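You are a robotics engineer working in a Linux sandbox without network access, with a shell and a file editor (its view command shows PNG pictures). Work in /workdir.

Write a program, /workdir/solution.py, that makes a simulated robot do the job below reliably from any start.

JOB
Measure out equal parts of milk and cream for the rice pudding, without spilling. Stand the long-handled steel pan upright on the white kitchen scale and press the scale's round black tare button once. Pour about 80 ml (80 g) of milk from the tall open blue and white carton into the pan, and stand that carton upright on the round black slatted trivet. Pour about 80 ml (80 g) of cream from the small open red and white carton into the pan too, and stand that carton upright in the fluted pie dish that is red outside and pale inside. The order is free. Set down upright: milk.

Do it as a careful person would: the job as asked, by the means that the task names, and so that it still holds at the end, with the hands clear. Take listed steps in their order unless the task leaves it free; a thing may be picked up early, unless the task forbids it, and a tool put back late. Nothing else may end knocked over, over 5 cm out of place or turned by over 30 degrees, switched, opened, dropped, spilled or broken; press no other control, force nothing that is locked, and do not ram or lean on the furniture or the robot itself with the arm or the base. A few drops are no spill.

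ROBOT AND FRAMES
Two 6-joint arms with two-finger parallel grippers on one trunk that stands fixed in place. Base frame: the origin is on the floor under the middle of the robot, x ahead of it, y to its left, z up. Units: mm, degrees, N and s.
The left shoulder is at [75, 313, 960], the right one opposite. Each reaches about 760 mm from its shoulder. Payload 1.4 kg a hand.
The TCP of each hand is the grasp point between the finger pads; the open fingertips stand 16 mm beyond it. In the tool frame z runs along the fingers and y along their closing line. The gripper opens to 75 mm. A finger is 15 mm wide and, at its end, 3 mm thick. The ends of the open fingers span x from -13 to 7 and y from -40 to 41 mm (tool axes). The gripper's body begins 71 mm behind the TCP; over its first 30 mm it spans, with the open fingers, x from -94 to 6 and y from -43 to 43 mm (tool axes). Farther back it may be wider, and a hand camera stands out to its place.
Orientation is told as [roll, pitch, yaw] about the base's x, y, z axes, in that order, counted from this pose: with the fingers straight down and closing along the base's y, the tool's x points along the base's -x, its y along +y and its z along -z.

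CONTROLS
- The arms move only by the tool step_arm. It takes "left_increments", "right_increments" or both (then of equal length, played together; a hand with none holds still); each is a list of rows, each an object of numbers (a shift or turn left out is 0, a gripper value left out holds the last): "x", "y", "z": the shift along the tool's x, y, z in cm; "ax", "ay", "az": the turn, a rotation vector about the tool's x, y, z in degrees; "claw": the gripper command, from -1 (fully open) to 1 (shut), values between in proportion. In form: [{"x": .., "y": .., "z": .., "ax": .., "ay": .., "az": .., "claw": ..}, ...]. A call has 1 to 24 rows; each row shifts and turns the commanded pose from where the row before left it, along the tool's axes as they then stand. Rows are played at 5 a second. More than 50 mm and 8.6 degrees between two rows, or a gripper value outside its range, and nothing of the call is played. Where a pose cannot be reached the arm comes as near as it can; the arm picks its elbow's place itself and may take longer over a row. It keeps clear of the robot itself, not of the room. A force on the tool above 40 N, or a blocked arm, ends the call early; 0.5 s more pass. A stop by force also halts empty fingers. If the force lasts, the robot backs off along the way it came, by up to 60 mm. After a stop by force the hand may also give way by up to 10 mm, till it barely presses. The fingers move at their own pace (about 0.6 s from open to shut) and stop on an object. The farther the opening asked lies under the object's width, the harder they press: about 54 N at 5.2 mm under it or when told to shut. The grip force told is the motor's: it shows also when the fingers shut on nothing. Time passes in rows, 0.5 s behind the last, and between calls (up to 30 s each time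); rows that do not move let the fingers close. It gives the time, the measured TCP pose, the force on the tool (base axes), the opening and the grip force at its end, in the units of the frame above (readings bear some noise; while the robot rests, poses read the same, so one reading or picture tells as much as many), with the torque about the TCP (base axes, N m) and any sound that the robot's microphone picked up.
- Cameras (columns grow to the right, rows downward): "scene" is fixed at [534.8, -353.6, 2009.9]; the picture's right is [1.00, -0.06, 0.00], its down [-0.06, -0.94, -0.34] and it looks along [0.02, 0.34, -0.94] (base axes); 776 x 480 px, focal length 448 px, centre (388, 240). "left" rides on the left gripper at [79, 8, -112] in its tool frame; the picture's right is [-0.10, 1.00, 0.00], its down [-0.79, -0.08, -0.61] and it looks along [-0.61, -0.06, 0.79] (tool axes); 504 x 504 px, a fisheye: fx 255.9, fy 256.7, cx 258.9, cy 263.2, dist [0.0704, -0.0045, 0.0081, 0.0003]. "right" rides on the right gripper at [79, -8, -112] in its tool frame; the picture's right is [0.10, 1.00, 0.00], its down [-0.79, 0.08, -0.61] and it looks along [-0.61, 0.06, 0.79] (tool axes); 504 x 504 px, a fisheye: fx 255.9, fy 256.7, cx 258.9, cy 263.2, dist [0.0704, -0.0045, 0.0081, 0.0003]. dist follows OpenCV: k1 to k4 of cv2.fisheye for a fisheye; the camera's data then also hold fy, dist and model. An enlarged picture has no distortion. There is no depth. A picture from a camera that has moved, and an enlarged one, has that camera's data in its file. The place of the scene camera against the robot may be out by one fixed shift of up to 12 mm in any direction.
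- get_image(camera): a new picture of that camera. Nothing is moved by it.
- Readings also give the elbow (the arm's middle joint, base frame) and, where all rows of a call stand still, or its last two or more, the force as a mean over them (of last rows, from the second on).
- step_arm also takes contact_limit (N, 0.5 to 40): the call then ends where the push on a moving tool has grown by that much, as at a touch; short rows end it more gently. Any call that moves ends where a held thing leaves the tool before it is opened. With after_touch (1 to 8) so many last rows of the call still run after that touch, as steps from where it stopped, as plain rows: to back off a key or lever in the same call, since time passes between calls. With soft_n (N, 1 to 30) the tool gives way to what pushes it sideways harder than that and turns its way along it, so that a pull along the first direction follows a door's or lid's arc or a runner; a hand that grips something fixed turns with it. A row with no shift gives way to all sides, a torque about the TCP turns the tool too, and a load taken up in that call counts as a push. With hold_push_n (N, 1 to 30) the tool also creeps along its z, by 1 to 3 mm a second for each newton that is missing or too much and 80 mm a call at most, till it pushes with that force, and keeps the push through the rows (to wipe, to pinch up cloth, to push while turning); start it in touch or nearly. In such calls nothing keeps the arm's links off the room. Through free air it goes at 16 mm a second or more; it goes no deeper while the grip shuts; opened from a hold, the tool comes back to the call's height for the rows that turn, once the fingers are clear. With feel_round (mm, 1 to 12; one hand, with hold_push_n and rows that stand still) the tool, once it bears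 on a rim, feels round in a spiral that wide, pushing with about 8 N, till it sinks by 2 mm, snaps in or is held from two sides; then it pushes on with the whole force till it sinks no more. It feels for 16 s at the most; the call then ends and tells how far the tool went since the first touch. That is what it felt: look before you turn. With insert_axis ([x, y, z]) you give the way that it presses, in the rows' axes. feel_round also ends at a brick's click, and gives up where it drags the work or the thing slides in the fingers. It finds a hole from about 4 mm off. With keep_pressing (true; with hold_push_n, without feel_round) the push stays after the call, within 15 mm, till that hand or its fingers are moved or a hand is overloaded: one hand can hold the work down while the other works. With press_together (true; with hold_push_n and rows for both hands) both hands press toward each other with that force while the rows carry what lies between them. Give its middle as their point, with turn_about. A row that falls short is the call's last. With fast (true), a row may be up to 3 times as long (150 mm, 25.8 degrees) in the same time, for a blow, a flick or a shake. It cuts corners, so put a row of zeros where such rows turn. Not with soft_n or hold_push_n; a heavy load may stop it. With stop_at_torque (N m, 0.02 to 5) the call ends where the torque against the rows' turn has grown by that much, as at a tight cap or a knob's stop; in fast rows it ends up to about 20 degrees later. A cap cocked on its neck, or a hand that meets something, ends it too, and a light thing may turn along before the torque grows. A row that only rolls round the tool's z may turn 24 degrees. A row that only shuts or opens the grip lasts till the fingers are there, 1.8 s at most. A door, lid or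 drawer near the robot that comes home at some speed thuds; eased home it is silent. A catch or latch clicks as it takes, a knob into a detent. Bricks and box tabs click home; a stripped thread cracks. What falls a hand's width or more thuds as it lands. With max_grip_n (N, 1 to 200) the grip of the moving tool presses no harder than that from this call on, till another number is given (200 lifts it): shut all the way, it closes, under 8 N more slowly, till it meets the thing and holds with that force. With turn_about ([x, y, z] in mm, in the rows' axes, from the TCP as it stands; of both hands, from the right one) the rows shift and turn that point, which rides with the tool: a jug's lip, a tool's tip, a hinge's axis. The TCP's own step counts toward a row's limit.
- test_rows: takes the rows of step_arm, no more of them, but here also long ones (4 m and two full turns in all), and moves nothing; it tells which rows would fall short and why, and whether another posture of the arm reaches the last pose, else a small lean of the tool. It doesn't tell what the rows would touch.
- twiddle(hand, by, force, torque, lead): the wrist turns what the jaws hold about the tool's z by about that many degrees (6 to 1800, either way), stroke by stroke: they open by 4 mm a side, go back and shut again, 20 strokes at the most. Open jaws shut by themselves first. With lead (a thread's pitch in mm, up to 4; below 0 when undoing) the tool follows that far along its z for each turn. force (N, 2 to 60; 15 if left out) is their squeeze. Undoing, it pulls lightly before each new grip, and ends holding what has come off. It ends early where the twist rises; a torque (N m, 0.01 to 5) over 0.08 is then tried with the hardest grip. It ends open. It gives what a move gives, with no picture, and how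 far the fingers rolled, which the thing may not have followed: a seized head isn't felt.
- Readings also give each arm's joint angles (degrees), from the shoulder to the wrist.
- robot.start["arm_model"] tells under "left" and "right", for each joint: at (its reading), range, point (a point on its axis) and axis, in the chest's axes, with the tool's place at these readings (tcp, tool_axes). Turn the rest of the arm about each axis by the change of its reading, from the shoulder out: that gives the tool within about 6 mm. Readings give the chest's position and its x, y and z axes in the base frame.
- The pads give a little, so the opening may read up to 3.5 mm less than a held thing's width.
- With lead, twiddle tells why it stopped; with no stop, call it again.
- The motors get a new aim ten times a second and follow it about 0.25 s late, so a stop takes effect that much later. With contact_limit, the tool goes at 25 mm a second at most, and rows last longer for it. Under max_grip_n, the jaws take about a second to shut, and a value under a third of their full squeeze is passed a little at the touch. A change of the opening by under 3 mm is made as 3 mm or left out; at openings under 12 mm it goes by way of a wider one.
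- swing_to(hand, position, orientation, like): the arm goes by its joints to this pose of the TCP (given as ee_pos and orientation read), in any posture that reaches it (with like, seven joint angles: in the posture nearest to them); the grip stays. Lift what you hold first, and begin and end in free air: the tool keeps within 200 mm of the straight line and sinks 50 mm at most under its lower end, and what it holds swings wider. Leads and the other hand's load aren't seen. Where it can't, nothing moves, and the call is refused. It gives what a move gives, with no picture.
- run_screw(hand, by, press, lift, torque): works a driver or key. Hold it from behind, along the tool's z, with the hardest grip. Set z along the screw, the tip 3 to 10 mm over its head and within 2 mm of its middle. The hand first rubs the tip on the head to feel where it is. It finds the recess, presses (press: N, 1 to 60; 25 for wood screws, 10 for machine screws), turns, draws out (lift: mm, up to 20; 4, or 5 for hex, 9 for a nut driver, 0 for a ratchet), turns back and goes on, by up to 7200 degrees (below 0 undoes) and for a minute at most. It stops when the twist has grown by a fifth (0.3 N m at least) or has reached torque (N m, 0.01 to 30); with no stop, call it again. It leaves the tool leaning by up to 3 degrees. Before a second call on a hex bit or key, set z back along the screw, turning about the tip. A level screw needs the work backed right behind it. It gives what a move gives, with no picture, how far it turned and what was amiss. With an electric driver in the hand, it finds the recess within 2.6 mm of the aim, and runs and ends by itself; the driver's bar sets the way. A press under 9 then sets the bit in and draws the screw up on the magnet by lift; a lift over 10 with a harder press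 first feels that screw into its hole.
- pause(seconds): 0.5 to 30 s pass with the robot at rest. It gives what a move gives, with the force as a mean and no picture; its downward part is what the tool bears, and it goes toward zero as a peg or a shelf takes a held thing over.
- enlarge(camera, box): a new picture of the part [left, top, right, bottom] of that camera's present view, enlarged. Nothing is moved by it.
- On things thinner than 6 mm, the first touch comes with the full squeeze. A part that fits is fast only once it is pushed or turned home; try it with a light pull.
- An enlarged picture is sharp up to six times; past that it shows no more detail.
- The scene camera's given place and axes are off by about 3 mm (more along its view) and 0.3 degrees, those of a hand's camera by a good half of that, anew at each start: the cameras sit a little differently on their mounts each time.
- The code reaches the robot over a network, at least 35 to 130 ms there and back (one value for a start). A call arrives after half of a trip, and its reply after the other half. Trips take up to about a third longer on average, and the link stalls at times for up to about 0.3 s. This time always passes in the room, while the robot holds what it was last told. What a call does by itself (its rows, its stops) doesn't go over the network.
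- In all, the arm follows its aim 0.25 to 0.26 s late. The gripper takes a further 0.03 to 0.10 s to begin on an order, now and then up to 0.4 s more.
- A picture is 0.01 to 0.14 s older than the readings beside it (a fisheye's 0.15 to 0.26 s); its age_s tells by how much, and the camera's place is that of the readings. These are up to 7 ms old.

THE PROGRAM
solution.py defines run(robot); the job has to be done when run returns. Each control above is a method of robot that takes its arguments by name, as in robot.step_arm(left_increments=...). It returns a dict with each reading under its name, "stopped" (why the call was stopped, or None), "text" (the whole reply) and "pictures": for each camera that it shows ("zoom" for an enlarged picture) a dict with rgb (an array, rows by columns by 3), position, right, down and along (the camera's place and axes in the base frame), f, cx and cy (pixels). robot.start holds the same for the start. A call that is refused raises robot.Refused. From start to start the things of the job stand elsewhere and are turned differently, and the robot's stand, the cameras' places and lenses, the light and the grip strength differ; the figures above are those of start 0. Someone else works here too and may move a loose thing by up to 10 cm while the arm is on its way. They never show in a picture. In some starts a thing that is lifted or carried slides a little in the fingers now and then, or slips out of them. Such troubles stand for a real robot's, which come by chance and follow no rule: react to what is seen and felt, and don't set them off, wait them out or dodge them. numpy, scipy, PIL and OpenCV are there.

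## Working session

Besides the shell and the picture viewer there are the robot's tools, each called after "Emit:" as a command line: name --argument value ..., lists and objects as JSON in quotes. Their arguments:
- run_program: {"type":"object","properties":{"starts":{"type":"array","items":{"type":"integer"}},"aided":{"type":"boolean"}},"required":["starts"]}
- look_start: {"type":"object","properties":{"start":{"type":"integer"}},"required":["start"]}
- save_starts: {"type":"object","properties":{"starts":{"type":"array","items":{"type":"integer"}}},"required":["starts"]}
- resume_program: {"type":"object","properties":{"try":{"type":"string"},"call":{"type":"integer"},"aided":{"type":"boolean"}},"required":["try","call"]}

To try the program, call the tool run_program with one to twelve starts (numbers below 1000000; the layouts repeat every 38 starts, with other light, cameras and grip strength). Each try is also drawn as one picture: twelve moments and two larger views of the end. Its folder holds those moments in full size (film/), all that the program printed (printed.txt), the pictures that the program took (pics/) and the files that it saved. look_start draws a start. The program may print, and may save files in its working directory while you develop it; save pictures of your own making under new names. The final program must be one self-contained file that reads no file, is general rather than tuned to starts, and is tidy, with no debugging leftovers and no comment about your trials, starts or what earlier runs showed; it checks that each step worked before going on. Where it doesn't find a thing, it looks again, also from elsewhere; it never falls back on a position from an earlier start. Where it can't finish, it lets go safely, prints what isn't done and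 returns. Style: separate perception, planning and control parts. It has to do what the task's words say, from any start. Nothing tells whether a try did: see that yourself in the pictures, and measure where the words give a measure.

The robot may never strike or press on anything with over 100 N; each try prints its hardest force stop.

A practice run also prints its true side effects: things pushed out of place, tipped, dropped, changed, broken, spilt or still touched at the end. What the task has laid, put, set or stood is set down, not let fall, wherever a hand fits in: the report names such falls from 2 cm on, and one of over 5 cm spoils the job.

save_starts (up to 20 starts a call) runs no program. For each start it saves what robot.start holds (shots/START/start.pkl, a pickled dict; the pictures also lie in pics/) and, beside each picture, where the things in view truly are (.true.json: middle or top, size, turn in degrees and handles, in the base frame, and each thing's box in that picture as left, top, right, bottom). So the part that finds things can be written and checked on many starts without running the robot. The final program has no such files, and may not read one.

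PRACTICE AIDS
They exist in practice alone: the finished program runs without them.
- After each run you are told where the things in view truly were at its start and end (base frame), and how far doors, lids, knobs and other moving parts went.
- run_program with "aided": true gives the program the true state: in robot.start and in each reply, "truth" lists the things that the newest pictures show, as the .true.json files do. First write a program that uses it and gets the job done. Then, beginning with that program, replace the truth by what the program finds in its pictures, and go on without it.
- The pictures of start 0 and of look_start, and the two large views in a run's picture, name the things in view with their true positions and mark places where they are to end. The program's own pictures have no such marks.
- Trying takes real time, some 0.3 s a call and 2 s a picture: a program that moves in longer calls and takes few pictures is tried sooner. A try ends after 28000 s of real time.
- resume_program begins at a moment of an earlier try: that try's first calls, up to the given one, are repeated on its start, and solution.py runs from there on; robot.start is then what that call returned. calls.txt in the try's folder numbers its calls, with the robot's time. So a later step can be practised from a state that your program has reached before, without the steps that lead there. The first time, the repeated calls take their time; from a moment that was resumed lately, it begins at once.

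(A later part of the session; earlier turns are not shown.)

```bash
cd /workdir && cat src/d_display.py src/e_planning.py
```

```text
# The figures 0 to 9 and the "g" of the scale's display, in cells of FONT_CELL mm.
FONT = (
    "                                                                                                               ",
    "   ++++.      .+.     .+##+.    .++++.       .++.  +######+    .+++.  .########.  .+##+.    .++++.             ",
    "  ######.   .###+    .######+  .######+     .###.  #######+   .+####. .########. .######+  .######.            ",
    " +##..##+  +####+    ##+  +##  ###..###     ####.  ##+       .##. +##  ..   +##  ##+  +##. ###..##+            ",
    " ##+  .##  ++ +#+    ++.  .##. ++.  .##.   +#+##.  ##+       ##.            ##.  ##+  .##..##.  .##.  .###+.## ",
    " ##.  .##.    +#+         +##       +##   .## ##.  ##++++.   ##. ..        +#+   ##+  +## .##.  .##. .###+#### ",
    ".##.  .##.    +#+        .##+    .++##.   ##. ##.  #######+ .##+####.     .##.   .###+##. .##+  .##. +##   ### ",
    ".##.   ##.    +#+       +##+     .###+   +#+  ##.  ###..###..###++###     ##+     +#####.  ###++###+ ##+   +## ",
    ".##.   ##.    +##      +##+       .+### .##   ##.  ..   .##+.##+  .##.   .##.    ##+  +##. .####+##. ##+   .## ",
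    " ##.  .##.    +##     +##+          .##++##+++###+       ##+.##.   ##.   +##    .##.   ##+   ... ##. ##+   .## ",
    " ##+  .##     +##    +##.     .+#.   ##++#########.++.  .##+ ##+   ##.   ##+    .##.   ##+  .   .##  ###   +## ",
    " +##..##+   ..+##.. .###+++++..###..+##.      ##. .###..###. +##..+##   .##.     ##+  +##. ###..##+  +##+.+### ",
    "  ######.  +#######+.########. +######+       ##.  +######.   +#####.   .##.     .######+  .######    +####+## ",
    "   ++++.   ++++++++. ++++++++.  .++++.        .+.   .++++.     .+++.    .++       .++++.    .++++      ... .## ",
    "                                                                                                     .++   +## ",
    "                                                                                                     .##+.+##. ",
    "                                                                                                      .#####.  ",
    "                                                                                                        ..     ",
)
FONT_CELL, FONT_ZOOM = 1.22, 3
GLYPHS = np.split(cv2.resize(np.float32([[" .+#".index(cell) for cell in row] for row in FONT]), None,
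                             fx=FONT_ZOOM, fy=FONT_ZOOM), 10 * FONT_ZOOM * np.arange(1, 11), axis=1)


def display_ink(world, view, size):
    """The display seen square on at the font's scale, as the share of light that the ink takes."""
    down, right = (np.mgrid[:28 * FONT_ZOOM, :60 * FONT_ZOOM] / FONT_ZOOM - [[[14]], [[30]]]) * FONT_CELL * size
    points = DISPLAY - np.dstack([down, right, 0 * down])
    pixels = view.pixels(carry(world.seen("scale", view), points))
    grey = sample(cv2.GaussianBlur(view.rgb.mean(2, np.float32), (0, 0), 1.0), pixels)
    return 1.0 - grey / (cv2.morphologyEx(grey, cv2.MORPH_CLOSE, np.ones((4 * FONT_ZOOM + 1,) * 2)) + 1.0)


def read_display(world, view):
    """The grams that the display shows, or None if it is not legible."""
    readings = []
    for count, size in ((1, 1.0), (2, 1.0), (3, 0.915)):
        ink = display_ink(world, view, size)
        fits = [cv2.matchTemplate(ink, glyph, cv2.TM_CCOEFF_NORMED)[FONT_ZOOM:9 * FONT_ZOOM] for glyph in GLYPHS]
        columns = (22.5 - 5 * count) * FONT_ZOOM + np.arange(-3.5 * FONT_ZOOM, 3.6 * FONT_ZOOM)
        slots = [np.array([fit[:, (columns + 10 * k * FONT_ZOOM).astype(int)] for fit in fits[:10]])
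                 for k in range(count)]
        unit = fits[10][:, (columns + (10 * count + 5) * FONT_ZOOM).astype(int)]
        total = unit + sum(slot.max(0) for slot in slots)
        row, column = np.unravel_index(total.argmax(), total.shape)
        figures = [slot[:, row, column] for slot in slots]
        value = int("".join(str(figure.argmax()) for figure in figures))
        clarity = min(unit[row, column], *(figure.max() for figure in figures))
        if clarity > 0.66 and len(str(value)) == count:
            left = int(columns[column])
            dash = ink[row + 9 * FONT_ZOOM:row + 10 * FONT_ZOOM, left - 4 * FONT_ZOOM:left - FONT_ZOOM]
            negative = count < 3 and dash.min(1).max() > 0.5 * np.percentile(ink, 97)
            readings.append((total.max() - 0.66 * count, -value if negative else value))
    return max(readings)[1] if readings else None


# ---------------------------------------------------------------------------
# Planning
# ---------------------------------------------------------------------------

JOINT_MIN = np.array([-110.0, -75.0, 22.0, -82.0, 8.0, -116.0])
JOINT_MAX = np.array([110.0, 110.0, 165.0, 84.0, 172.0, 116.0])
OWN_GROUND = np.array([(-100.0, -580.0), (450.0, -580.0), (450.0, 580.0), (-100.0, 580.0)])
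COLUMNS = np.array([(-20.0, 0.0, 90.0), (60.0, 300.0, 70.0), (60.0, -300.0, 70.0)])
TIGHT, ROOMY, LIFT, STANDOFF = 5.0, 30.0, 45.0, 40.0
TILTS = np.array([0.0, 18.0, 35.0, 50.0, 65.0, 80.0, 92.0, 102.0, 109.0, 116.0, 123.0, 130.0])
CARTON_GRIPS = {"milk": ((115, 14), (115, 6), (130, 14), (130, 6), (115, 24), (130, 34)),
                "cream": ((78, 22), (86, 16), (70, 28), (94, 12), (100, 7), (86, 30), (62, 34))}
HOVER = {"counter": LIFT, "scale": 30.0, "trivet": 30.0, "dish": 62.0}


def footprints(world):
    """Points of the counter that the job's things show to be free of other things."""
    points = [carry(world.pose(name), MODELS[name].skin) for name in world.resting()]
    if "scale" in world.anchor:
        points.append(carry(world.pose("scale"), PLATFORM + [(250.0, -40.0, 0.0), (250.0, 40.0, 0.0)]))
    return np.vstack(points)[:, :2]


class Room:
    """All that one arm has to keep clear of.

    counter holds points whose hull lies on the counter and is free of unknown
    things; the arm stays between that and the robot. joints and gaps are the
    present readings of both arms.
    """

    def __init__(self, world, side, counter, joints, gaps, partner=None):
        frames = world.frames(other(side), joints[other(side)])
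        self.world, self.side, self.neighbour = world, side, arm_balls(frames, gaps[other(side)])
        self.partner = partner or Room(world, other(side), counter, joints, gaps, self)
        self.things = {name: frames[-1] @ world.pose(name) if name in world.holder else world.pose(name)
                       for name in world.anchor if world.holder.get(name) != side}
        self.counter, self.fence = ConvexHull(counter), ConvexHull(np.vstack([OWN_GROUND, counter])).equations

    def overhang(self, points):
        """How far points lie outside the known part of the counter."""
        return (points @ self.counter.equations[:, :2].T + self.counter.equations[:, 2]).max(-1)

    def balls(self, joints, gap, load=None):
        """The balls of the arm, after those of its load; a load is (name, pose in the tool's frame)."""
        frames = self.world.frames(self.side, joints)
        balls = arm_balls(frames, gap)
        if load:
            skin = np.pad(carry(load[1], MODELS[load[0]].skin), ((0, 0), (0, 1)))
            balls = np.concatenate([place_balls(frames[-1], skin), balls], -2)
        return balls

    def _clearance(self, joints, gap, load, touched):
        balls = self.balls(joints, gap, load)
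        points, working = balls[..., :3], len(MODELS[load[0]].skin) if load else FINGER_BALLS
        fence = -(points[..., :2] @ self.fence[:, :2].T + self.fence[:, 2]).max(-1)
        nearest = np.minimum(fence + 15.0, ball_distance(points, self.neighbour[COARSE_BALLS]) - 15.0)
        for x, y, radius in COLUMNS:
            nearest[:, :-6] = np.minimum(nearest[:, :-6], length(points[:, :-6, :2] - (x, y)) - radius)
        for name in ("counter", *self.things):
            if load and name == load[0]:
                continue
            gaps = points[..., 2] - COUNTER if name == "counter" else MODELS[name].distance(self.things[name], points)
            if name in touched:
                gaps[:, :working] = np.inf
            nearest = np.minimum(nearest, gaps)
        return (nearest - balls[..., 3]).min(-1)

    def measure(self, tools, gap, load=None, touched=(), whole=0):
        """Clearance in mm and the joints' slack in degrees at tool poses.

        The load, or else the fingers, may touch the things named in touched.
        With whole, paths whose first so many poses are not all in reach are skipped.
        """
        joints = self.world.joints(self.side, tools)
        slack = np.nan_to_num(np.minimum(joints - JOINT_MIN, JOINT_MAX - joints).min(-1), nan=-1.0)
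        usable = slack > 0
        if whole:
            usable &= usable[..., :whole].all(-1, keepdims=True)
        clearance, chosen = np.full(slack.shape, -999.0), joints[usable]
        if len(chosen):
            parts = np.array_split(chosen, len(chosen) // 400 + 1)
            clearance[usable] = np.concatenate([self._clearance(part, gap, load, touched) for part in parts])
        return clearance, slack

    def cost(self, tools, gap, load=None, touched=(), whole=0):
        """How cramped and strained tool poses are; infinite where they are impossible."""
        clearance, slack = self.measure(tools, gap, load, touched, whole)
        cost = ((ROOMY - clearance).clip(0) / 8.0) ** 2 + ((15.0 - slack).clip(0) / 7.0) ** 2
        return np.where(clearance > TIGHT, cost, np.inf)

    def display_lookouts(self):
        return Lookouts(self, carry(self.things["scale"], DISPLAY[None])[0], (28.0, 38.0, 48.0, 60.0))

    def facing(self, point):
        """The heading from this arm's shoulder to a point."""
        return heading(point[:2] - COLUMNS[1 + SIDES.index(self.side), :2])


class Lookouts:
    """Tool poses from which an arm's camera has a clear sight of a point.

    rises are the angles of the sight over the counter.
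    """

    def __init__(self, room, target, rises):
        azimuth, rise, distance, twist, dip = table(
            np.arange(-120.0, 121.0, 12.0), rises, (270.0, 330.0, 400.0, 470.0), (0.0, -25.0, 25.0), (10.0, -8.0))
        eyes = target - distance[:, None] * hand_pose(yaw=azimuth, dip=rise)[:, :3, 2]
        tools = hand_pose(*eyes.T, azimuth + twist, (rise + dip).clip(max=75.0)) @ shift(*-LENS)
        costs = room.cost(tools, OPENING) + (distance / np.sin(np.radians(rise)) / 400.0) ** 2
        chosen = np.arange(0, len(costs), 6) + costs.reshape(-1, 6).argmin(1)
        chosen = chosen[costs[chosen] < 9.0]
        self.tools, self.costs = tools[chosen], costs[chosen]
        self.rays = between(target, eyes[chosen], np.linspace(0.1, 1.0, 14))
        self.balls = room.balls(room.world.joints(room.side, self.tools), OPENING)[:, COARSE_BALLS]
        self.sight = np.full(len(chosen), np.inf)
        for name, pose in room.things.items():
            if len(chosen) and MODELS[name].distance(pose, target[None])[0] > 10.0:
                self.sight = np.minimum(self.sight, MODELS[name].distance(pose, self.rays).min(0) + 15.0)

    def rank(self, screens, neighbours):
        """The cost of the best lookout, and the good ones in order, given balls that hide and balls to keep off."""
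        if not len(self.tools):
            return np.inf, []
        screens, neighbours = (balls.reshape(-1, 4)[::2] for balls in (screens, neighbours))
        sight = np.minimum(self.sight, ball_distance(self.rays, screens).min(0))
        costs = self.costs + np.where(sight > 20.0, ((50.0 - sight).clip(0) / 10.0) ** 2, np.inf)
        balls = self.balls[np.isfinite(costs)]
        gaps = (ball_distance(balls[..., :3], neighbours) - balls[..., 3]).min(1)
        costs[np.isfinite(costs)] += np.where(gaps > 45.0, ((70.0 - gaps).clip(0) / 12.0) ** 2, np.inf)
        chosen = []
        for k in costs.argsort()[:np.isfinite(costs).sum()]:
            if len(chosen) < 4 and all(length(self.rays[3, k] - self.rays[3, j]) > 25.0 for j in chosen):
                chosen.append(k)
        return costs.min(), list(self.tools[chosen])


SWEEP = np.array([1.0, 1.0, 1.0, 3.0, 3.0, 2.0])


def span(start, end):
    """The length of a move between hand states, with turns counted by their sweep."""
    return length((end - start) * SWEEP)


def shortest_chain(states, tolls, passable):
    """The numbers of the states on the cheapest way from the first to the second, or None.

    A link is only tested once it lies on the cheapest way.
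    """
    count = len(states)
    spans, near = cKDTree(states * SWEEP).query(states * SWEEP, min(count, 18))
    firsts = np.repeat(np.arange(count), near.shape[1])
    links = csr_matrix((spans.ravel() * (tolls[firsts] + tolls[near.ravel()]), (firsts, near.ravel())), (count, count))
    links, tested = links.maximum(links.T), {}
    for _ in range(300):
        costs, before = dijkstra(links, indices=0, return_predecessors=True)
        if costs[1] > 1e6:
            break
        chain = [1]
        while chain[0]:
            chain.insert(0, before[chain[0]])
        for a, b in set(zip(chain, chain[1:])) - set(tested):
            tested[a, b] = passable(states[a], states[b])
            if not tested[a, b]:
                links[a, b] = links[b, a] = 1e7
        if all(tested[link] for link in zip(chain, chain[1:])):
            return chain
    return None


def tighten(states, price, passable, nudges):
    """Make a way cheaper by dropping and nudging its inner states."""
    states = list(states)
    for turn_number, nudge in enumerate(nudges):
        if len(states) > 2:
            k = 1 + turn_number % (len(states) - 2)
            before, state, after = states[k - 1:k + 2]
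            now = price(before, state) + price(state, after)
            if price(before, after) < now + 40.0 and passable(before, after):
                del states[k]
            elif (price(before, state + nudge) + price(state + nudge, after) < now
                  and passable(before, state + nudge) and passable(state + nudge, after)):
                states[k] = state + nudge
    return np.array(states)


def route(room, start, goal, gap, load=None):
    """Hand states from one tool pose to another, joined by straight moves through free room.

    A load is kept low and over the counter where that is possible.
    """
    ends = np.array([hand_state(start), hand_state(goal)])
    spare = room.measure(np.array([start, goal]), gap, load)[0].clip(-100.0) - 3.0
    wide = np.array([190.0, 190.0, 30.0, 40.0, 0.0 if load else 20.0, 0.0])
    random = np.random.default_rng(0)

    def free(states):
        allowed = (spare + 0.2 * length(states[:, None, :3] - ends[:, :3])).min(1).clip(max=margin)
        return room.measure(hand_pose(*states.T), gap, load)[0] >= allowed

    def passable(a, b):
        return free(between(a, b, np.linspace(0.0, 1.0, int(span(a, b) / 14.0) + 3)[1:])).all()

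    def tolls(states):
        if not load:
            return np.ones(len(states))
        overhang = room.overhang((hand_pose(*states.T) @ load[1])[:, :2, 3])
        return 1.0 + (states[:, 2] - ends[:, 2].max()).clip(0) / 40.0 + (overhang.clip(0) / 20.0) ** 2

    def price(a, b):
        return span(a, b) * tolls(between(a, b, np.linspace(0.0, 1.0, 9))).mean()

    for margin, count in ((ROOMY - 4.0, 2500), (20.0, 7000), (13.0, 12000)):
        if passable(*ends):
            return ends
        states = random.uniform(ends.min(0) - wide, ends.max(0) + wide, (count, 6))
        states[:, 2] += (150.0 if load else 220.0) * random.random(count) ** 2
        nearby = np.repeat(ends, 100, 0) + random.normal(0.0, 0.2, (200, 6)) * wide + (0, 0, 25, 0, 0, 0)
        states = np.vstack([nearby, states])
        states = np.vstack([ends, states[free(states)]])
        chain = shortest_chain(states, tolls(states), passable)
        if chain:
            return tighten(states[chain], price, passable, random.normal(0.0, 0.12, (400 if load else 60, 6)) * wide)
    raise Setback(f"the {room.side} arm finds no free way")


def grips(name, faces=4):
    """Tool poses in a thing's frame that hold it, and how unwelcome each is.

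    The pan is pinched at its rim, away from its handle and its lip. A carton
    is taken by two faces.
    """
    if name == "pan":
        place, hand, dip = table(np.r_[45:226:10, 315], (-1.0, 1.0), (22.0, 27.0, 35.0))
        poses = (turn("z", place + 90.0 * hand) @ shift(0.0, -63.0 * hand, 61.0)
                 @ turn("x", 10.0 * hand) @ hand_pose(dip=dip))
        return poses, abs(dip - 27.0) / 3.0
    face, k = table(90.0 * np.arange(faces), np.arange(len(CARTON_GRIPS[name])))
    height, dip = np.array(CARTON_GRIPS[name], float)[k].T
    return turn("z", face) @ hand_pose(-4.0, 0.0, height, dip=dip), 0.25 * k


def opening(name):
    return 34.0 if name == "pan" else OPENING


def ways_out(name, held):
    """Shifts in a gripping tool's frame that just take its open fingers clear of the thing."""
    grip = inverse(held)
    if name == "pan":
        return [42.0 * held[:3, 2]]
    back = -UP * (MODELS[name].width / 2 + 28.0) / length(grip[:2, 2])
    return [back] if name == "milk" else [back, held[:3, 2] * (MODELS[name].lip[2] + 24.0 - grip[2, 3])]


def drawn_back(tool, way, beyond):
    """A gripping tool drawn back along a way out, and farther by so many mm."""
    return tool @ shift(*np.multiply.outer(way, 1.0 + np.asarray(beyond) / length(way)))


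def plan_way_out(room, name, pose, held, beyond):
    """The cost of the best way out from a grip on a thing that stands at a pose, and that way."""
    things, ways = room.things, ways_out(name, held)
    room.things = {**things, name: pose}
    tools = [drawn_back(pose @ inverse(held), way, (-length(way), 0.0, beyond)) for way in ways]
    costs = room.cost(np.array(tools), opening(name), None, (name,), 3).max(1) + 0.5 * np.arange(len(ways))
    room.things = things
    return costs.min(), ways[costs.argmin()]


def handling_cost(room, name, poses, held, stand=None):
    """The cost of leaving a thing at each pose on a stand or, with no stand, of taking it from there."""
    touched = ("counter", stand) if stand else ("counter", *room.things)
    tools = shift(z=np.array([0.0, HOVER.get(stand, LIFT)])) @ (poses @ inverse(held))[:, None]
    cost = room.cost(tools, MODELS[name].width, (name, held), touched, 2).max(1)
    for k in np.flatnonzero(np.isfinite(cost)):
        cost[k] = max(cost[k], plan_way_out(room, name, poses[k], held, 20.0 if stand else STANDOFF)[0])
    return cost


def plan_stand(room, name, held, stand):
    """The cost of standing a held thing on its stand, and its pose there in the stand's frame."""
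    base = room.things[stand]
    facing = room.facing(base[:3, 3]) - heading(base[:3, 0])
    if stand == "scale":
        yaw, offset = table(np.arange(-70.0, 71.0, 7.0), (0.0, 12.0, 24.0))
        poses = shift(*PLATFORM) @ turn("z", facing) @ shift(-offset) @ turn("z", yaw - facing)
        unwelcome = (yaw / 22.0) ** 2 + (offset / 10.0) ** 2
    else:
        offsets, height = ((0.0, 20.0, 35.0, 50.0), DISH_FLOOR) if stand == "dish" else ((0.0, 12.0, 24.0), TRIVET_TOP)
        azimuth, offset = table(facing + np.arange(-75.0, 76.0, 12.5), offsets)
        poses = turn("z", azimuth) @ shift(-offset, 0.0, height) @ turn("z", -heading(inverse(held)[:3, 2]))
        unwelcome = 3.0 * (offset / offsets[-1]) ** 2
    costs = unwelcome + handling_cost(room, name, base @ poses, held, stand)
    return costs.min(), poses[costs.argmin()]


def pouring(name, pan, way, tilts):
    """Poses of a carton tilted over the pan; way is (heading of the pour, the carton's spin, lip's height)."""
    model, (direction, spin, height) = MODELS[name], way
    attitude, angle = turn("z", direction) @ turn("y", tilts), np.radians(tilts)
    lowest = model.lip[2] * np.cos(angle) + (0.55 * model.width - model.lip[0]) * np.sin(angle)
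    z = np.maximum(PAN_HEIGHT + height + np.interp(tilts, (50.0, 70.0, 90.0), (42.0, 14.0, 0.0)), lowest + LIFT - 10.0)
    before = np.interp(tilts, (0.0, 50.0, 90.0), (135.0, 32.0, 18.0))
    lip = shift(*pan[:3, 3]) @ turn("z", direction) @ shift(-before, 0.0, z) @ turn("z", -direction)
    return lip @ attitude @ shift(*-model.lip) @ turn("z", spin)


def plan_pour(room, name, held):
    """The best way to pour from a held carton as cost, way, greatest tilt and the poses for the watching hand."""
    model, pan, load = MODELS[name], room.things["pan"], (name, held)
    direction, twist, height = table(np.arange(0.0, 360.0, 12.0), (-90, -75, -60, -40, 40, 60, 75, 90),
                                     (40.0, 52.0, 66.0, 82.0))
    ways = np.c_[direction, twist - heading(inverse(held)[:3, 2]), height]
    cartons = pouring(name, pan, ways.T[:, :, None], TILTS)
    tools = cartons @ inverse(held)
    costs = room.cost(tools, model.width, load, (), np.sum(TILTS < 105.0))
    likely = np.isfinite(costs[:, 0])
    lips = (cartons[likely] @ turn("z", -ways[likely, 1:2]) @ shift(*model.lip))[..., None, :3, 3]
    stream = carry(inverse(tools[likely]), lips - np.outer(np.arange(0.0, 120.0, 8.0), UP))
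    dry = ball_distance(stream, hand_balls(model.width)).min(-1) + np.interp(TILTS, (50.0, 80.0), (20.0, 0.0))
    costs[likely] += np.where(dry > 5.0, ((20.0 - dry).clip(0) / 6.0) ** 2, np.inf)
    left_inside = model.width / 2000.0 * (model.width / 2 - 11.0) ** 2 / np.tan(np.radians((TILTS - 90.0).clip(0.1)))
    costs = np.maximum.accumulate(costs, axis=1) + np.where(TILTS > 100.0, (left_inside / 16.0) ** 2, np.inf)
    costs += ((height[:, None] - 40.0) / 16.0) ** 2
    best = np.inf, None, None, None
    for k in costs.min(1).argsort():
        if costs[k].min() + 1.0 >= best[0]:
            break
        last = costs[k].argmin()
        sweep = room.balls(room.world.joints(room.side, tools[k, :last + 1]), model.width, load)
        watching, lookouts = room.partner.display_lookouts.rank(sweep[3:], sweep)
        best = min(best, (costs[k, last] + watching, ways[k], TILTS[last], lookouts), key=lambda entry: entry[0])
    return best


def onward_cost(room, name, held, stand, pour):
    """The cost of what is to be done with a held thing."""
    cost = plan_stand(room, name, held, stand)[0] if stand in room.things else 0.0
    if pour and np.isfinite(cost):
        cost += plan_pour(room, name, held)[0]
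    return cost


def plan_grip(first, name, stand, pour):
    """The cost, arm and grip that best serve to take a thing, pour from it if need be and stand it."""
    (poses, unwelcome), best = grips(name), (np.inf, None, None)
    for room in (first, first.partner):
        costs = unwelcome + [handling_cost(room, name, room.things[name][None], inverse(grip))[0] for grip in poses]
        for k in costs.argsort():
            if costs[k] < best[0]:
                cost = costs[k] + onward_cost(room, name, inverse(poses[k]), stand, pour)
                best = min(best, (cost, room.side, poses[k]), key=lambda entry: entry[0])
    return best


def plan_spot(room, name, held, stand=None, pour=False):
    """The cost of leaving a held thing on a free spot from where it can be taken better, and its pose there."""
    x, y = table(*map(np.arange, room.counter.min_bound, room.counter.max_bound, (35.0, 35.0)))
    free = room.overhang(np.c_[x, y]) < -25.0
    for rival in set(room.things) - {name}:
        free &= MODELS[rival].distance(room.things[rival], np.c_[x, y, np.full(len(x), COUNTER + 9.0)]) > 55.0
    spot, yaw = table(np.flatnonzero(free), np.arange(0.0, 360.0, 15.0))
    poses = shift(x[spot], y[spot], COUNTER) @ turn("z", yaw)
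    costs = handling_cost(room, name, poses, held, "counter")
    costs += length(poses[:, :2, 3] - room.partner.things[name][:2, 3]) / 100.0
    poses, costs = poses[np.isfinite(costs)], costs[np.isfinite(costs)]
    if stand and len(poses):
        options = [(unwelcome + onward_cost(taker, name, inverse(grip), stand, pour), taker, grip)
                   for taker in (room, room.partner) for grip, unwelcome in zip(*grips(name, faces=1))]
        onward, taker, grip = min(options, key=lambda entry: entry[0])
        ways = turn("z", np.arange(0.0, 360.0, MODELS[name].symmetry)) @ grip
        costs += onward + np.min([handling_cost(taker, name, poses, inverse(way)) for way in ways], 0)
    return (costs.min(), poses[costs.argmin()]) if len(poses) else (np.inf, None)


def plan_press(room):
    """The cost of pressing the tare button, and the tool's pose for it in the scale's frame."""
    scale = room.things["scale"]
    yaw, dip = table(np.arange(-90.0, 91.0, 10.0), (40.0, 48.0, 55.0, 62.0))
    poses = hand_pose(*BUTTON, yaw, dip) @ shift(*-FINGERTIP)
    tools = shift(z=np.array([0.0, 30.0, 70.0])) @ (scale @ poses)[:, None]
    costs = room.cost(tools, 0.0, None, ("counter", "scale")).max(1) + ((dip - 55.0) / 10.0) ** 2
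    costs += (wrap(yaw + heading(scale[:3, 0]) - room.facing(scale[:3, 3])) / 30.0) ** 2
    return costs.min(), poses[costs.argmin()]
```

```bash
cd /workdir && cat src/f_control.py
```

```text
# ---------------------------------------------------------------------------
# Control
# ---------------------------------------------------------------------------

STIFFNESS = np.array([80.0, 80.0, 80.0, 10.0, 10.0, 10.0])
FRICTION = np.array([0.2, 0.7, 0.55, 0.35, 0.25, 0.3])
FINGERS_DOWN = turn("y", 180.0)
ROW_TIME, ROWS_PER_CALL = 0.2, 24
FREE_SPEED, CARRY_SPEED, NEAR_SPEED = 190.0, 130.0, 55.0


def eased(count):
    return (1.0 - np.cos(np.pi * np.arange(1, count + 1) / count)) / 2


class Arm:
    """Turns joint aims into rows, making up for the joints' friction and give.

    force is the weight that the tool is to bear, acting at point in its frame.
    """

    def __init__(self, side, reply):
        self.side, self.claw, self.force, self.point = side, -1.0, 0.0, np.zeros(3)
        self.read(reply)
        self.restart(self.joints)

    def read(self, reply):
        roll, pitch, yaw = reply[self.side + "_orientation"]
        attitude = turn("z", yaw) @ turn("y", pitch) @ turn("x", roll) @ FINGERS_DOWN
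        self.reading = shift(*reply[self.side + "_ee_pos"]) @ attitude
        self.joints = np.delete(reply[self.side + "_joint angles"], 2)
        self.gap = reply[self.side + "_finger_gap"]

    def restart(self, aim):
        """Go on from joint angles that the motors have been given."""
        self.command, self.aim, self.bias, self.sense = arm_frames(self.side, aim)[-1], aim, np.zeros(6), np.zeros(6)

    def give(self, joints):
        """The degrees by which the joints give under each newton of weight."""
        nudged = arm_frames(self.side, joints + 0.01 * np.eye(7, 6))[-1]
        heights = carry(nudged, self.point[None])[:, 0, 2] / 1000.0
        return np.degrees((heights[6] - heights[:6]) / np.radians(0.01) / STIFFNESS)

    def rows(self, aim):
        """The rows that lead to the next aim."""
        self.sense = np.where(abs(aim - self.aim) > 0.03, np.sign(aim - self.aim), self.sense)
        self.aim, rows = aim, []
        goal = arm_frames(self.side, aim + self.bias + self.sense * FRICTION - self.force * self.give(aim))[-1]
        step = to_vector(inverse(self.command) @ goal)
        for left in range(int(max(length(step[:3]) / 47.0, length(step[3:]) / 8.3)) + 1, 0, -1):
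            step = to_vector(inverse(self.command) @ goal) / left
            self.command = self.command @ to_pose(step)
            values = (*step[:3] / 10.0, *step[3:], self.claw)
            rows.append(dict(zip(("x", "y", "z", "ax", "ay", "az", "claw"), map(float, values))))
        return rows

    def correct(self, weighing):
        """Take up what the joints are off their aim; tells whether there was anything to take up."""
        error = self.aim - self.joints
        off = abs(error) > 0.16
        self.sense = np.where(off, np.sign(error), self.sense)
        if weighing:
            give = self.give(self.aim)
            extra = -0.8 * (give / FRICTION) @ (error / FRICTION) / np.sum((give / FRICTION) ** 2)
            self.force, error = self.force + extra, error + extra * give
        self.bias = np.clip(self.bias + 0.85 * off * error, -4.0, 4.0)
        return off.any()


class Body:
    """Moves the arms to true poses, takes the pictures and notices when a load is lost."""

    def __init__(self, robot, world):
        self.robot, self.world, self.time = robot, world, robot.start["time"]
        self.arms = {side: Arm(side, robot.start) for side in SIDES}
        self.mounts = {side: inverse(arm.reading) @ camera_pose(robot.start["pictures"][side])
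                       for side, arm in self.arms.items()}
        self.lenses = {side: self._view(side, robot.start["pictures"][side]) for side in SIDES}

    def joints(self):
        return {side: arm.joints for side, arm in self.arms.items()}

    def gaps(self):
        return {side: arm.gap for side, arm in self.arms.items()}

    def tool(self, side):
        """The true pose that a tool is aimed at."""
        return self.world.tool(side, self.arms[side].aim)

    def load(self, side):
        return next(((name, self.world.pose(name)) for name, holder in self.world.holder.items() if holder == side), None)

    def holds(self, side, name):
        return abs(self.arms[side].gap - MODELS[name].width) < 4.5

    def _read(self, reply):
        self.time = reply["time"]
        for arm in self.arms.values():
            arm.read(reply)

    def _send(self, rows):
        count = max(map(len, rows.values()))
        for first in range(0, count, ROWS_PER_CALL):
            reply = self.robot.step_arm(**{side + "_increments": (part + [{}] * count)[first:count][:ROWS_PER_CALL]
                                           for side, part in rows.items()})
            self._read(reply)
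            if reply["stopped"]:
                for side in rows:
                    self.arms[side].restart(self.arms[side].joints)
            self._check_loads()
            if reply["stopped"]:
                raise Setback(f"a move was stopped: {reply['stopped']}")

    def _check_loads(self):
        for name, side in list(self.world.holder.items()):
            if not self.holds(side, name):
                pose = self.world.tool(side, self.arms[side].joints) @ self.world.pose(name)
                self.world.put(name, shift(*pose[:2, 3], COUNTER) @ turn("z", heading(pose[:3, 0])))
                self.arms[side].force = 0.0
                raise Lost(name)

    def play(self, side, aims):
        self._send({side: [row for aim in aims for row in self.arms[side].rows(aim)]})

    def home(self, side, joints):
        """Move an arm to joint angles by an absolute command, from which the rows then count exactly."""
        tool = arm_frames(side, joints)[-1]
        attitude = Rotation.from_matrix((tool @ FINGERS_DOWN)[:3, :3]).as_euler("xyz", degrees=True)
        self._read(self.robot.swing_to(hand=side, position=tool[:3, 3].tolist(), orientation=attitude.tolist(),
                                       like=np.insert(joints, 2, 0.0).tolist()))
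        self.arms[side].restart(joints)

    def swing(self, goals):
        """Move both arms by their joints."""
        count = int(max(abs(goals[side] - self.arms[side].aim).max() for side in SIDES) / 3.4) + 3
        self._send({side: [row for aim in between(arm.aim, goals[side], eased(count)) for row in arm.rows(aim)]
                    for side, arm in self.arms.items()})

    def follow(self, side, tools):
        """Take a tool through true poses, one for each row."""
        aims = self.world.joints(side, tools)
        if not ((aims > JOINT_MIN - 4.0) & (aims < JOINT_MAX + 3.0)).all():
            raise Setback(f"a pose is out of the {side} arm's reach")
        self.play(side, aims)

    def go(self, side, tool, speed=NEAR_SPEED):
        """Move a tool straight to a true pose, gently from rest to rest."""
        start, goal = hand_state(self.tool(side)), hand_state(tool)
        joint_way = np.nan_to_num(abs(self.world.joints(side, tool) - self.arms[side].aim)).max()
        count = int(np.pi / 2 * max(span(start, goal) / speed / ROW_TIME, joint_way / 7.0)) + 2
        pieces = -(-count // ROWS_PER_CALL)
        for piece in range(pieces):
            self.follow(side, hand_pose(*between(start, goal, (piece + eased(count // pieces)) / pieces).T))

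    def trim(self, side, rounds=2, weighing=False):
        """Bring the joints onto their aim."""
        arm = self.arms[side]
        for _ in range(rounds):
            if arm.correct(weighing):
                self.play(side, [arm.aim] * 2)

    def bear(self, side, force, rows=4):
        """Change the weight that a tool bears bit by bit; below zero it presses down."""
        arm, steps = self.arms[side], []
        for arm.force in np.linspace(arm.force, force, rows + 1)[1:]:
            steps += arm.rows(arm.aim)
        self._send({side: steps})

    def set_gap(self, side, gap):
        arm = self.arms[side]
        claw = 1.0 - 2.0 * gap / OPENING
        if claw != arm.claw:
            arm.claw = claw
            self.play(side, [arm.aim] * 5)

    def wait(self, seconds):
        self._read(self.robot.pause(seconds=seconds))
        self._check_loads()

    def _view(self, side, picture):
        return View(side, picture, self.mounts[side], self.joints(), self.gaps())

    def views(self):
        """A picture from each hand, taken once the arms are still."""
        for _ in range(5):
            before = self.joints()
            self.wait(0.5)
            if all(abs(joints - before[side]).max() < 0.25 for side, joints in self.joints().items()):
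                break
        return [self._view(side, self.robot.get_image(camera=side)["pictures"][side]) for side in SIDES]

    def close_up(self, side, point, radius):
        """An enlarged picture of a ball around a point, or None if it lies outside the camera's view."""
        lens = self.lenses[side]
        lens.joints = self.joints()
        inside = carry(inverse(self.world.camera(lens)), point[None])
        if inside[0, 2] < 0.6 * length(inside[0]):
            return None
        half = np.clip(1.2 * radius * lens.focus[0] / length(inside[0]), 42.0, 110.0)
        box = (lens.pixels(inside)[0] + [[-half], [half]]).clip(0, len(lens.rgb)).ravel()
        return self._view(side, self.robot.enlarge(camera=side, box=[int(edge) for edge in box])["pictures"]["zoom"])


class Doser:
    """Tells from the weight poured so far how to tilt a carton next."""

    UNSETTLED = 7.0  # grams that the display only shows once the liquid has come to rest

    def __init__(self, model, portion, grams, time):
        self.model, self.goal, self.grams, self.time = model, portion - self.UNSETTLED, grams, time
        self.first, self.rate, self.flowing = grams, 0.0, False

    def note(self, grams, time):
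        self.rate += 0.7 * (max(grams - self.grams, 0.0) / (time - self.time) - self.rate)
        self.grams, self.time = grams, time
        self.flowing |= abs(grams - self.first) >= 2.0

    def enough(self):
        return self.flowing and self.grams + 0.9 * self.rate >= self.goal

    def surface(self, tilt):
        """The length of the liquid's surface when it is level with the lip."""
        depth = self.model.width if tilt < 90.0 else self.model.width / 2 - self.model.lip[0]
        return min(self.model.height, depth / max(abs(np.cos(np.radians(tilt))), 1e-3))

    def degrees(self, tilt, head):
        """The change of tilt that raises the liquid at the lip by so many mm."""
        return np.degrees(2.0 * head / self.surface(tilt))

    def step(self, tilt):
        if not self.flowing:
            return min(self.degrees(tilt, 2.5 if self.goal - self.grams > 35.0 else 0.8), 3.5)
        wanted = np.clip((self.goal - self.grams) / 3.5, 2.0, 6.0)
        sinking = 1000.0 * wanted / (self.model.width * self.surface(tilt))
        return np.clip(self.degrees(tilt, 0.8 * sinking + 0.2 * (wanted - self.rate)), -3.0, 2.0)
```

```bash
cd /workdir && cat src/g_job.py
```

```text
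# ---------------------------------------------------------------------------
# The job
# ---------------------------------------------------------------------------

PORTION, SHORTFALL, DRY_TILT = 80.0, 4.0, 48.0
CARTONS = ("milk", "cream")
STANDS = {"pan": "scale", "milk": "trivet", "cream": "dish"}
SUPPORTS = {"scale": (PLATFORM, 36.0), "trivet": (TRIVET_TOP * UP, 42.0), "dish": (DISH_FLOOR * UP, 66.0)}
LOADS = {"pan": (3.8, (18.0, 0.0, 38.0)), "milk": (2.0, (0.0, 0.0, 80.0)), "cream": (1.8, (0.0, 0.0, 50.0))}
SURVEY = np.array([(0, -18, 76, 80, 0, 0), (28, -18, 76, 80, -10, -25), (30, 5, 50, 79, -25, 15), (0, 10, 36, 78, 0, 0),
                   (-30, 0, 58, 79, 25, -15), (-28, -30, 82, 78, 10, 25), (0, -27, 100, 48, 0, 0)], float)
MAX_SETBACKS, MAX_STEPS, AWKWARD = 14, 45, 35.0


def survey_joints(side, number):
    sign = -1.0 if side == "left" else 1.0
    return SURVEY[number] * (sign, 1, 1, 1, -sign, sign) + (10, 0, 0, 0, 90, 0)


class Job:
    """Does whichever step is due, and gets over setbacks by looking and planning anew."""

    def __init__(self, robot):
        self.world = World()
        self.body = Body(robot, self.world)
        self.counter = np.empty((0, 2))
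        self.views, self.seen, self.checked, self.blind_spots = [], set(), set(), []
        self.tared, self.finished, self.zero, self.poured = False, False, {}, {}

    # Knowing where things are

    def room(self, side, parked=False):
        joints = {side: survey_joints(side, 0) for side in SIDES} if parked else self.body.joints()
        return Room(self.world, side, self.counter, joints, self.body.gaps())

    def stands(self, name):
        """Whether a thing rests on its stand."""
        if name in self.world.holder or not {name, STANDS[name]} <= set(self.world.anchor):
            return False
        middle, radius = SUPPORTS[STANDS[name]]
        offset = (inverse(self.world.pose(STANDS[name])) @ self.world.pose(name))[:3, 3] - middle
        return length(offset[:2]) < radius and abs(offset[2]) < 6.0

    def note_ground(self):
        self.counter = np.vstack([self.counter, footprints(self.world)])
        self.counter = self.counter[ConvexHull(self.counter).vertices]

    def survey(self):
        """Look over the counter from several sides, to learn the arms' errors and find the things."""
        body, views = self.body, []
        body.swing({side: arm_joints(side, shift(z=max(0.0, 1025.0 - arm.reading[2, 3])) @ arm.reading)
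                    for side, arm in body.arms.items()})
        for side in SIDES:
            body.home(side, survey_joints(side, 0))
        for number in (*range(1, len(SURVEY)), 0):
            body.swing({side: survey_joints(side, number) for side in SIDES})
            views += body.views()
        calibrate(self.world, views)
        if not [name for name in MODELS if detect(self.world, name, views)]:
            raise Trouble("none of the things is found")
        self.note_ground()

    def look(self):
        """Follow the things in new pictures, and break off the step if one has been moved."""
        world, earlier, self.views = self.world, self.views, self.body.views()
        before = {name: world.pose(name) for name in world.resting()}
        world.drift()
        self.seen = {name for old, new in zip(earlier, self.views) for name in CARTONS
                     if world.holder.get(name) == new.side and follow_print(world, name, old, new)}
        self.seen |= {name for name in MODELS if name in set(world.anchor) - self.seen and track(world, name, self.views)}
        for name, pose in before.items():
            change = to_vector(inverse(pose) @ world.pose(name))
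            if length(change[:3]) > 14.0 or (MODELS[name].symmetry and abs(change[5]) > 9.0):
                self.note_ground()
                raise Setback(f"the {name} has been moved")

    def need(self, name):
        if name not in self.seen | self.checked:
            raise Lost(name)

    def find(self, name):
        """Look for a thing from several places with the free hands."""
        world, views = self.world, []
        known = name in world.anchor
        places = [world.pose(name)[:3, 3]] if known else []
        for place in places + [np.array([560.0, y, COUNTER]) for y in (280.0, -280.0, 0.0)]:
            room = min((self.room(side) for side in SIDES if not self.body.load(side)),
                       key=lambda room: abs(room.facing(place)))
            lookouts = Lookouts(room, place + 30.0 * UP, (40.0, 50.0, 60.0))
            for tool in lookouts.rank(room.neighbour, room.neighbour)[1][:3]:
                self.body.set_gap(room.side, OPENING)
                self.travel(room.side, tool)
                views = views[-6:] + self.views
                if name in self.seen or detect(world, name, views):
                    self.checked.add(name)
                    self.note_ground()
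                    return
        raise Trouble(f"the {name} is not found standing upright")

    def weigh(self, sides=SIDES):
        """What the scale shows to the first hand that can read it, or None."""
        for side in sides:
            view = self.body.close_up(side, carry(self.world.pose("scale"), DISPLAY[None])[0], 42.0)
            grams = view and read_display(self.world, view)
            if grams is not None:
                return grams
        return None

    def watch(self, side, lookouts):
        """Take a hand to a lookout from which it reads the scale, and give the reading."""
        fresh = [tool for tool in lookouts if all(length(tool[:3, 3] - spot) > 40.0 for spot in self.blind_spots)]
        self.body.set_gap(side, OPENING)
        for tool in fresh or lookouts:
            self.travel(side, tool)
            grams = self.weigh([side])
            if grams is not None:
                return grams
            self.blind_spots.append(tool[:3, 3])
        raise Setback("the scale's display cannot be read")

    # Moving

    def travel(self, side, goal):
        """Take a hand through free room to a pose, looking at each stop."""
        body, load = self.body, self.body.load(side)
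        states = route(self.room(side), body.tool(side), goal, body.arms[side].gap, load)
        for start, end in zip(states, states[1:]):
            pieces = int(span(start, end) / 300.0) + 1
            for state in between(start, end, np.arange(1, pieces + 1) / pieces):
                body.go(side, hand_pose(*state), CARRY_SPEED if load else FREE_SPEED)
                self.look()

    def park(self, side):
        if abs(self.body.arms[side].aim - survey_joints(side, 0)).max() > 3.0:
            self.travel(side, self.world.tool(side, survey_joints(side, 0)))
        self.body.set_gap(side, OPENING)

    # Steps

    def take(self, name):
        """Grip a thing and lift it."""
        world, body, stand, pour = self.world, self.body, STANDS[name], self.to_pour(name)
        room = self.room("left" if world.pose(name)[1, 3] > 0 else "right", parked=True)
        cost, side, grip = plan_grip(room, name, stand, pour)
        if not cost < AWKWARD:
            cost, side, grip = plan_grip(room, name, None, False)
        if side is None:
            raise Trouble(f"the {name} is out of reach")
        self.park(other(side))
        way = plan_way_out(self.room(side), name, world.pose(name), inverse(grip), STANDOFF)[1]
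        body.set_gap(side, opening(name))
        self.travel(side, drawn_back(world.pose(name) @ grip, way, STANDOFF))
        self.need(name)
        for _ in range(2):
            body.go(side, drawn_back(world.pose(name) @ grip, way, 0.0))
            body.trim(side)
            self.look()
        self.need(name)
        body.go(side, drawn_back(world.pose(name) @ grip, way, 0.0))
        body.go(side, world.pose(name) @ grip)
        body.set_gap(side, 0.0)
        if not body.holds(side, name):
            body.set_gap(side, opening(name))
            body.go(side, drawn_back(body.tool(side), way, STANDOFF))
            raise Lost(name)
        arm = body.arms[side]
        off = to_vector(inverse(world.tool(side, arm.joints)) @ world.pose(name) @ grip)
        held = to_pose(off * (1, 0, 1, 0, 1, 0)) @ inverse(grip)
        world.put(name, held, side)
        self.views = body.views()
        arm.point = carry(held, np.array([LOADS[name][1]]))[0]
        body.bear(side, LOADS[name][0] - 0.0098 * self.poured.get(name, 0.0))
        body.go(side, shift(z=LIFT) @ body.tool(side))
        body.trim(side, 3, weighing=True)
        self.look()

    def leave(self, name, stand, place):
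        """Set a held thing down and let go; place gives its pose by the latest pictures."""
        world, body, side = self.world, self.body, self.world.holder[name]
        arm = body.arms[side]

        def tool(height):
            return shift(z=height) @ place() @ inverse(world.pose(name))

        self.travel(side, tool(HOVER[stand]))
        if stand in MODELS:
            self.need(stand)
        body.go(side, tool(20.0))
        body.trim(side, weighing=True)
        self.look()
        body.go(side, tool(16.0))
        body.go(side, tool(-4.0), 0.5 * NEAR_SPEED)
        body.bear(side, -0.3, 5)
        held = world.pose(name)
        pose = world.tool(side, arm.joints) @ held
        if abs(pose[2, 3] - place()[2, 3]) > 12.0:
            body.bear(side, LOADS[name][0])
            body.go(side, tool(HOVER[stand]))
            raise Setback(f"the {name} does not come to rest on the {stand}")
        arm.force = 0.0
        body.play(side, [arm.joints] * 2)
        world.put(name, shift(*pose[:2, 3], place()[2, 3]) @ turn("z", heading(pose[:3, 0])))
        body.set_gap(side, opening(name))
        way = plan_way_out(self.room(side), name, pose, held, 20.0)[1]
        body.go(side, drawn_back(body.tool(side), way, 20.0))
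        self.look()
        self.need(name)

    def tare(self):
        """Press the tare button, and see that the display goes to zero."""
        world, body = self.world, self.body
        plans = {side: plan_press(self.room(side, parked=True)) for side in SIDES}
        side = min(SIDES, key=lambda side: plans[side][0] + (side == "left"))
        cost, press = plans[side]
        if np.isinf(cost):
            raise Trouble("the tare button is out of reach")
        self.park(other(side))
        body.set_gap(side, 0.0)
        self.travel(side, shift(z=70.0) @ world.pose("scale") @ press)
        if self.weigh([side, other(side)]) != 0:
            self.need("scale")
            for height in (30.0, 14.0):
                body.go(side, shift(z=height) @ world.pose("scale") @ press)
                body.trim(side)
                self.look()
            body.arms[side].point = FINGERTIP
            body.go(side, shift(z=8.0) @ world.pose("scale") @ press)
            body.go(side, shift(z=-2.0) @ world.pose("scale") @ press, 0.5 * NEAR_SPEED)
            body.bear(side, -2.5, 3)
            body.bear(side, 0.0, 2)
            body.go(side, shift(z=70.0) @ world.pose("scale") @ press)
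            body.wait(3.0)
            self.look()
        for _ in range(3):
            grams = self.weigh([side, other(side)])
            if grams is None:
                room = self.room(side)
                grams = self.watch(side, room.display_lookouts.rank(room.neighbour, room.neighbour)[1])
            if abs(grams) <= 1:
                self.tared = True
                return
            body.wait(2.0)
        raise Setback("the scale has not gone to zero")

    def pour(self, name, way, limit, lookouts):
        """Pour a portion from a held carton while the other hand watches the display."""
        world, body, side = self.world, self.body, self.world.holder[name]
        grams = self.watch(other(side), lookouts)
        zero, tilt = self.zero.setdefault(name, grams), 0.0

        def tool(tilts):
            return pouring(name, world.pose("pan"), way, tilts) @ inverse(world.pose(name))

        def tip(goal, speed=None):
            nonlocal tilt
            parts = eased(min(int(np.pi / 2 * abs(goal - tilt) / speed / ROW_TIME) + 2, ROWS_PER_CALL)) if speed else [1.0]
            tilts, tilt = between(tilt, goal, parts), goal
            body.follow(side, tool(tilts))

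        def read(last):
            for _ in range(2):
                grams = self.weigh([other(side)])
                if grams is not None and -14.0 <= grams - zero - last <= 45.0:
                    body.arms[side].force -= 0.0098 * (grams - zero - last)
                    return grams - zero
            self.blind_spots.append(body.tool(other(side))[:3, 3])
            raise Setback("the scale's display cannot be read")

        self.travel(side, tool(np.array(0.0)))
        self.need("pan")
        try:
            tip(DRY_TILT, 22.0)
            body.trim(side, weighing=True)
            self.look()
            tip(DRY_TILT, 22.0)
            grams = read(grams - zero)
            while grams < PORTION - SHORTFALL and tilt < limit:
                doser, waited = Doser(MODELS[name], PORTION, grams, body.time), 0
                while not doser.enough() and waited < 8:
                    tip(min(tilt + doser.step(tilt), limit))
                    doser.note(read(doser.grams), body.time)
                    waited += tilt >= limit and doser.rate < 0.5
                if waited < 8:
                    tip(tilt - min(doser.degrees(tilt, 6.0), 7.0), 6.0)
                body.wait(1.0)
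                grams = read(doser.grams)
            self.poured[name] = grams
        finally:
            if name in world.holder:
                tip(min(tilt, max(tilt - 25.0, DRY_TILT)), 10.0)
                tip(min(tilt, DRY_TILT), 20.0)
                tip(0.0, 22.0)
        body.trim(side, weighing=True)
        self.look()

    def to_pour(self, name):
        return name in CARTONS and name not in self.poured

    def use(self, name):
        """Do what is due with a held thing, or else set it aside to take it better."""
        world, stand, held = self.world, STANDS[name], self.world.pose(name)
        room = self.room(world.holder[name])
        if self.to_pour(name) and self.stands("pan"):
            cost, *plan = plan_pour(room, name, held)
            if cost < AWKWARD:
                return self.pour(name, *plan)
        else:
            if stand not in world.anchor:
                raise Lost(stand)
            cost, pose = plan_stand(self.room(room.side, parked=True), name, held, stand)
            if cost < AWKWARD:
                if plan_stand(room, name, held, stand)[0] > cost + 1.0 or stand == "scale":
                    self.park(other(room.side))
                return self.leave(name, stand, lambda: world.pose(stand) @ pose)
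        self.park(other(room.side))
        cost, spot = plan_spot(self.room(room.side, parked=True), name, held, stand, self.to_pour(name))
        if np.isinf(cost):
            raise Trouble(f"there is no way to go on with the {name}")
        return self.leave(name, "counter", lambda: spot)

    def step(self):
        """Do the step that is due."""
        for name in self.world.holder:
            return self.use(name)
        for name, stand in STANDS.items():
            for thing in {name, stand} - set(self.world.anchor):
                raise Lost(thing)
            if self.to_pour(name) or not self.stands(name):
                return self.take(name)
            if not self.tared:
                return self.tare()
        for side in SIDES:
            self.park(side)
        self.look()
        self.finished = all(map(self.stands, STANDS))

    def work(self):
        self.survey()
        setbacks, lost = 0, None
        for _ in range(MAX_STEPS):
            try:
                if lost:
                    self.find(lost)
                else:
                    self.step()
                    self.checked.clear()
                lost = None
            except Setback as setback:
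                lost, setbacks = setback.args[0] if isinstance(setback, Lost) else lost, setbacks + 1
                if setbacks > MAX_SETBACKS:
                    raise
            if self.finished:
                return
        raise Trouble("it takes too many steps")

    def let_go(self):
        """Stand whatever is held where it is safe, and draw the hands back."""
        for name, side in list(self.world.holder.items()):
            for _ in range(3):
                with contextlib.suppress(Trouble):
                    if name in self.world.holder:
                        spot = plan_spot(self.room(side), name, self.world.pose(name))[1]
                        if spot is not None:
                            self.leave(name, "counter", lambda: spot)
        for side in SIDES:
            with contextlib.suppress(Trouble):
                if len(self.counter) and not self.body.load(side):
                    self.park(side)

    def undone(self):
        """What is not done, in words."""
        missing = [f"the {name} is not on the {STANDS[name]}" for name in STANDS if not self.stands(name)]
        missing += [] if self.tared else ["the scale is not tared"]
        return missing + [f"{self.poured.get(name, 0):.0f} g of {name} are measured out, not {PORTION:.0f} g"
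                          for name in CARTONS if abs(self.poured.get(name, 0) - PORTION) > 10.0]


def run(robot):
    job = Job(robot)
    try:
        job.work()
    except (Trouble, robot.Refused) as trouble:
        print(f"Stopped: {'cannot see the ' if isinstance(trouble, Lost) else ''}{trouble}.")
        job.let_go()
    missing = job.undone()
    print("Not done: " + "; ".join(missing) + "." if missing else
          "Done: {milk:.0f} g of milk and {cream:.0f} g of cream are in the pan.".format(**job.poured))
```

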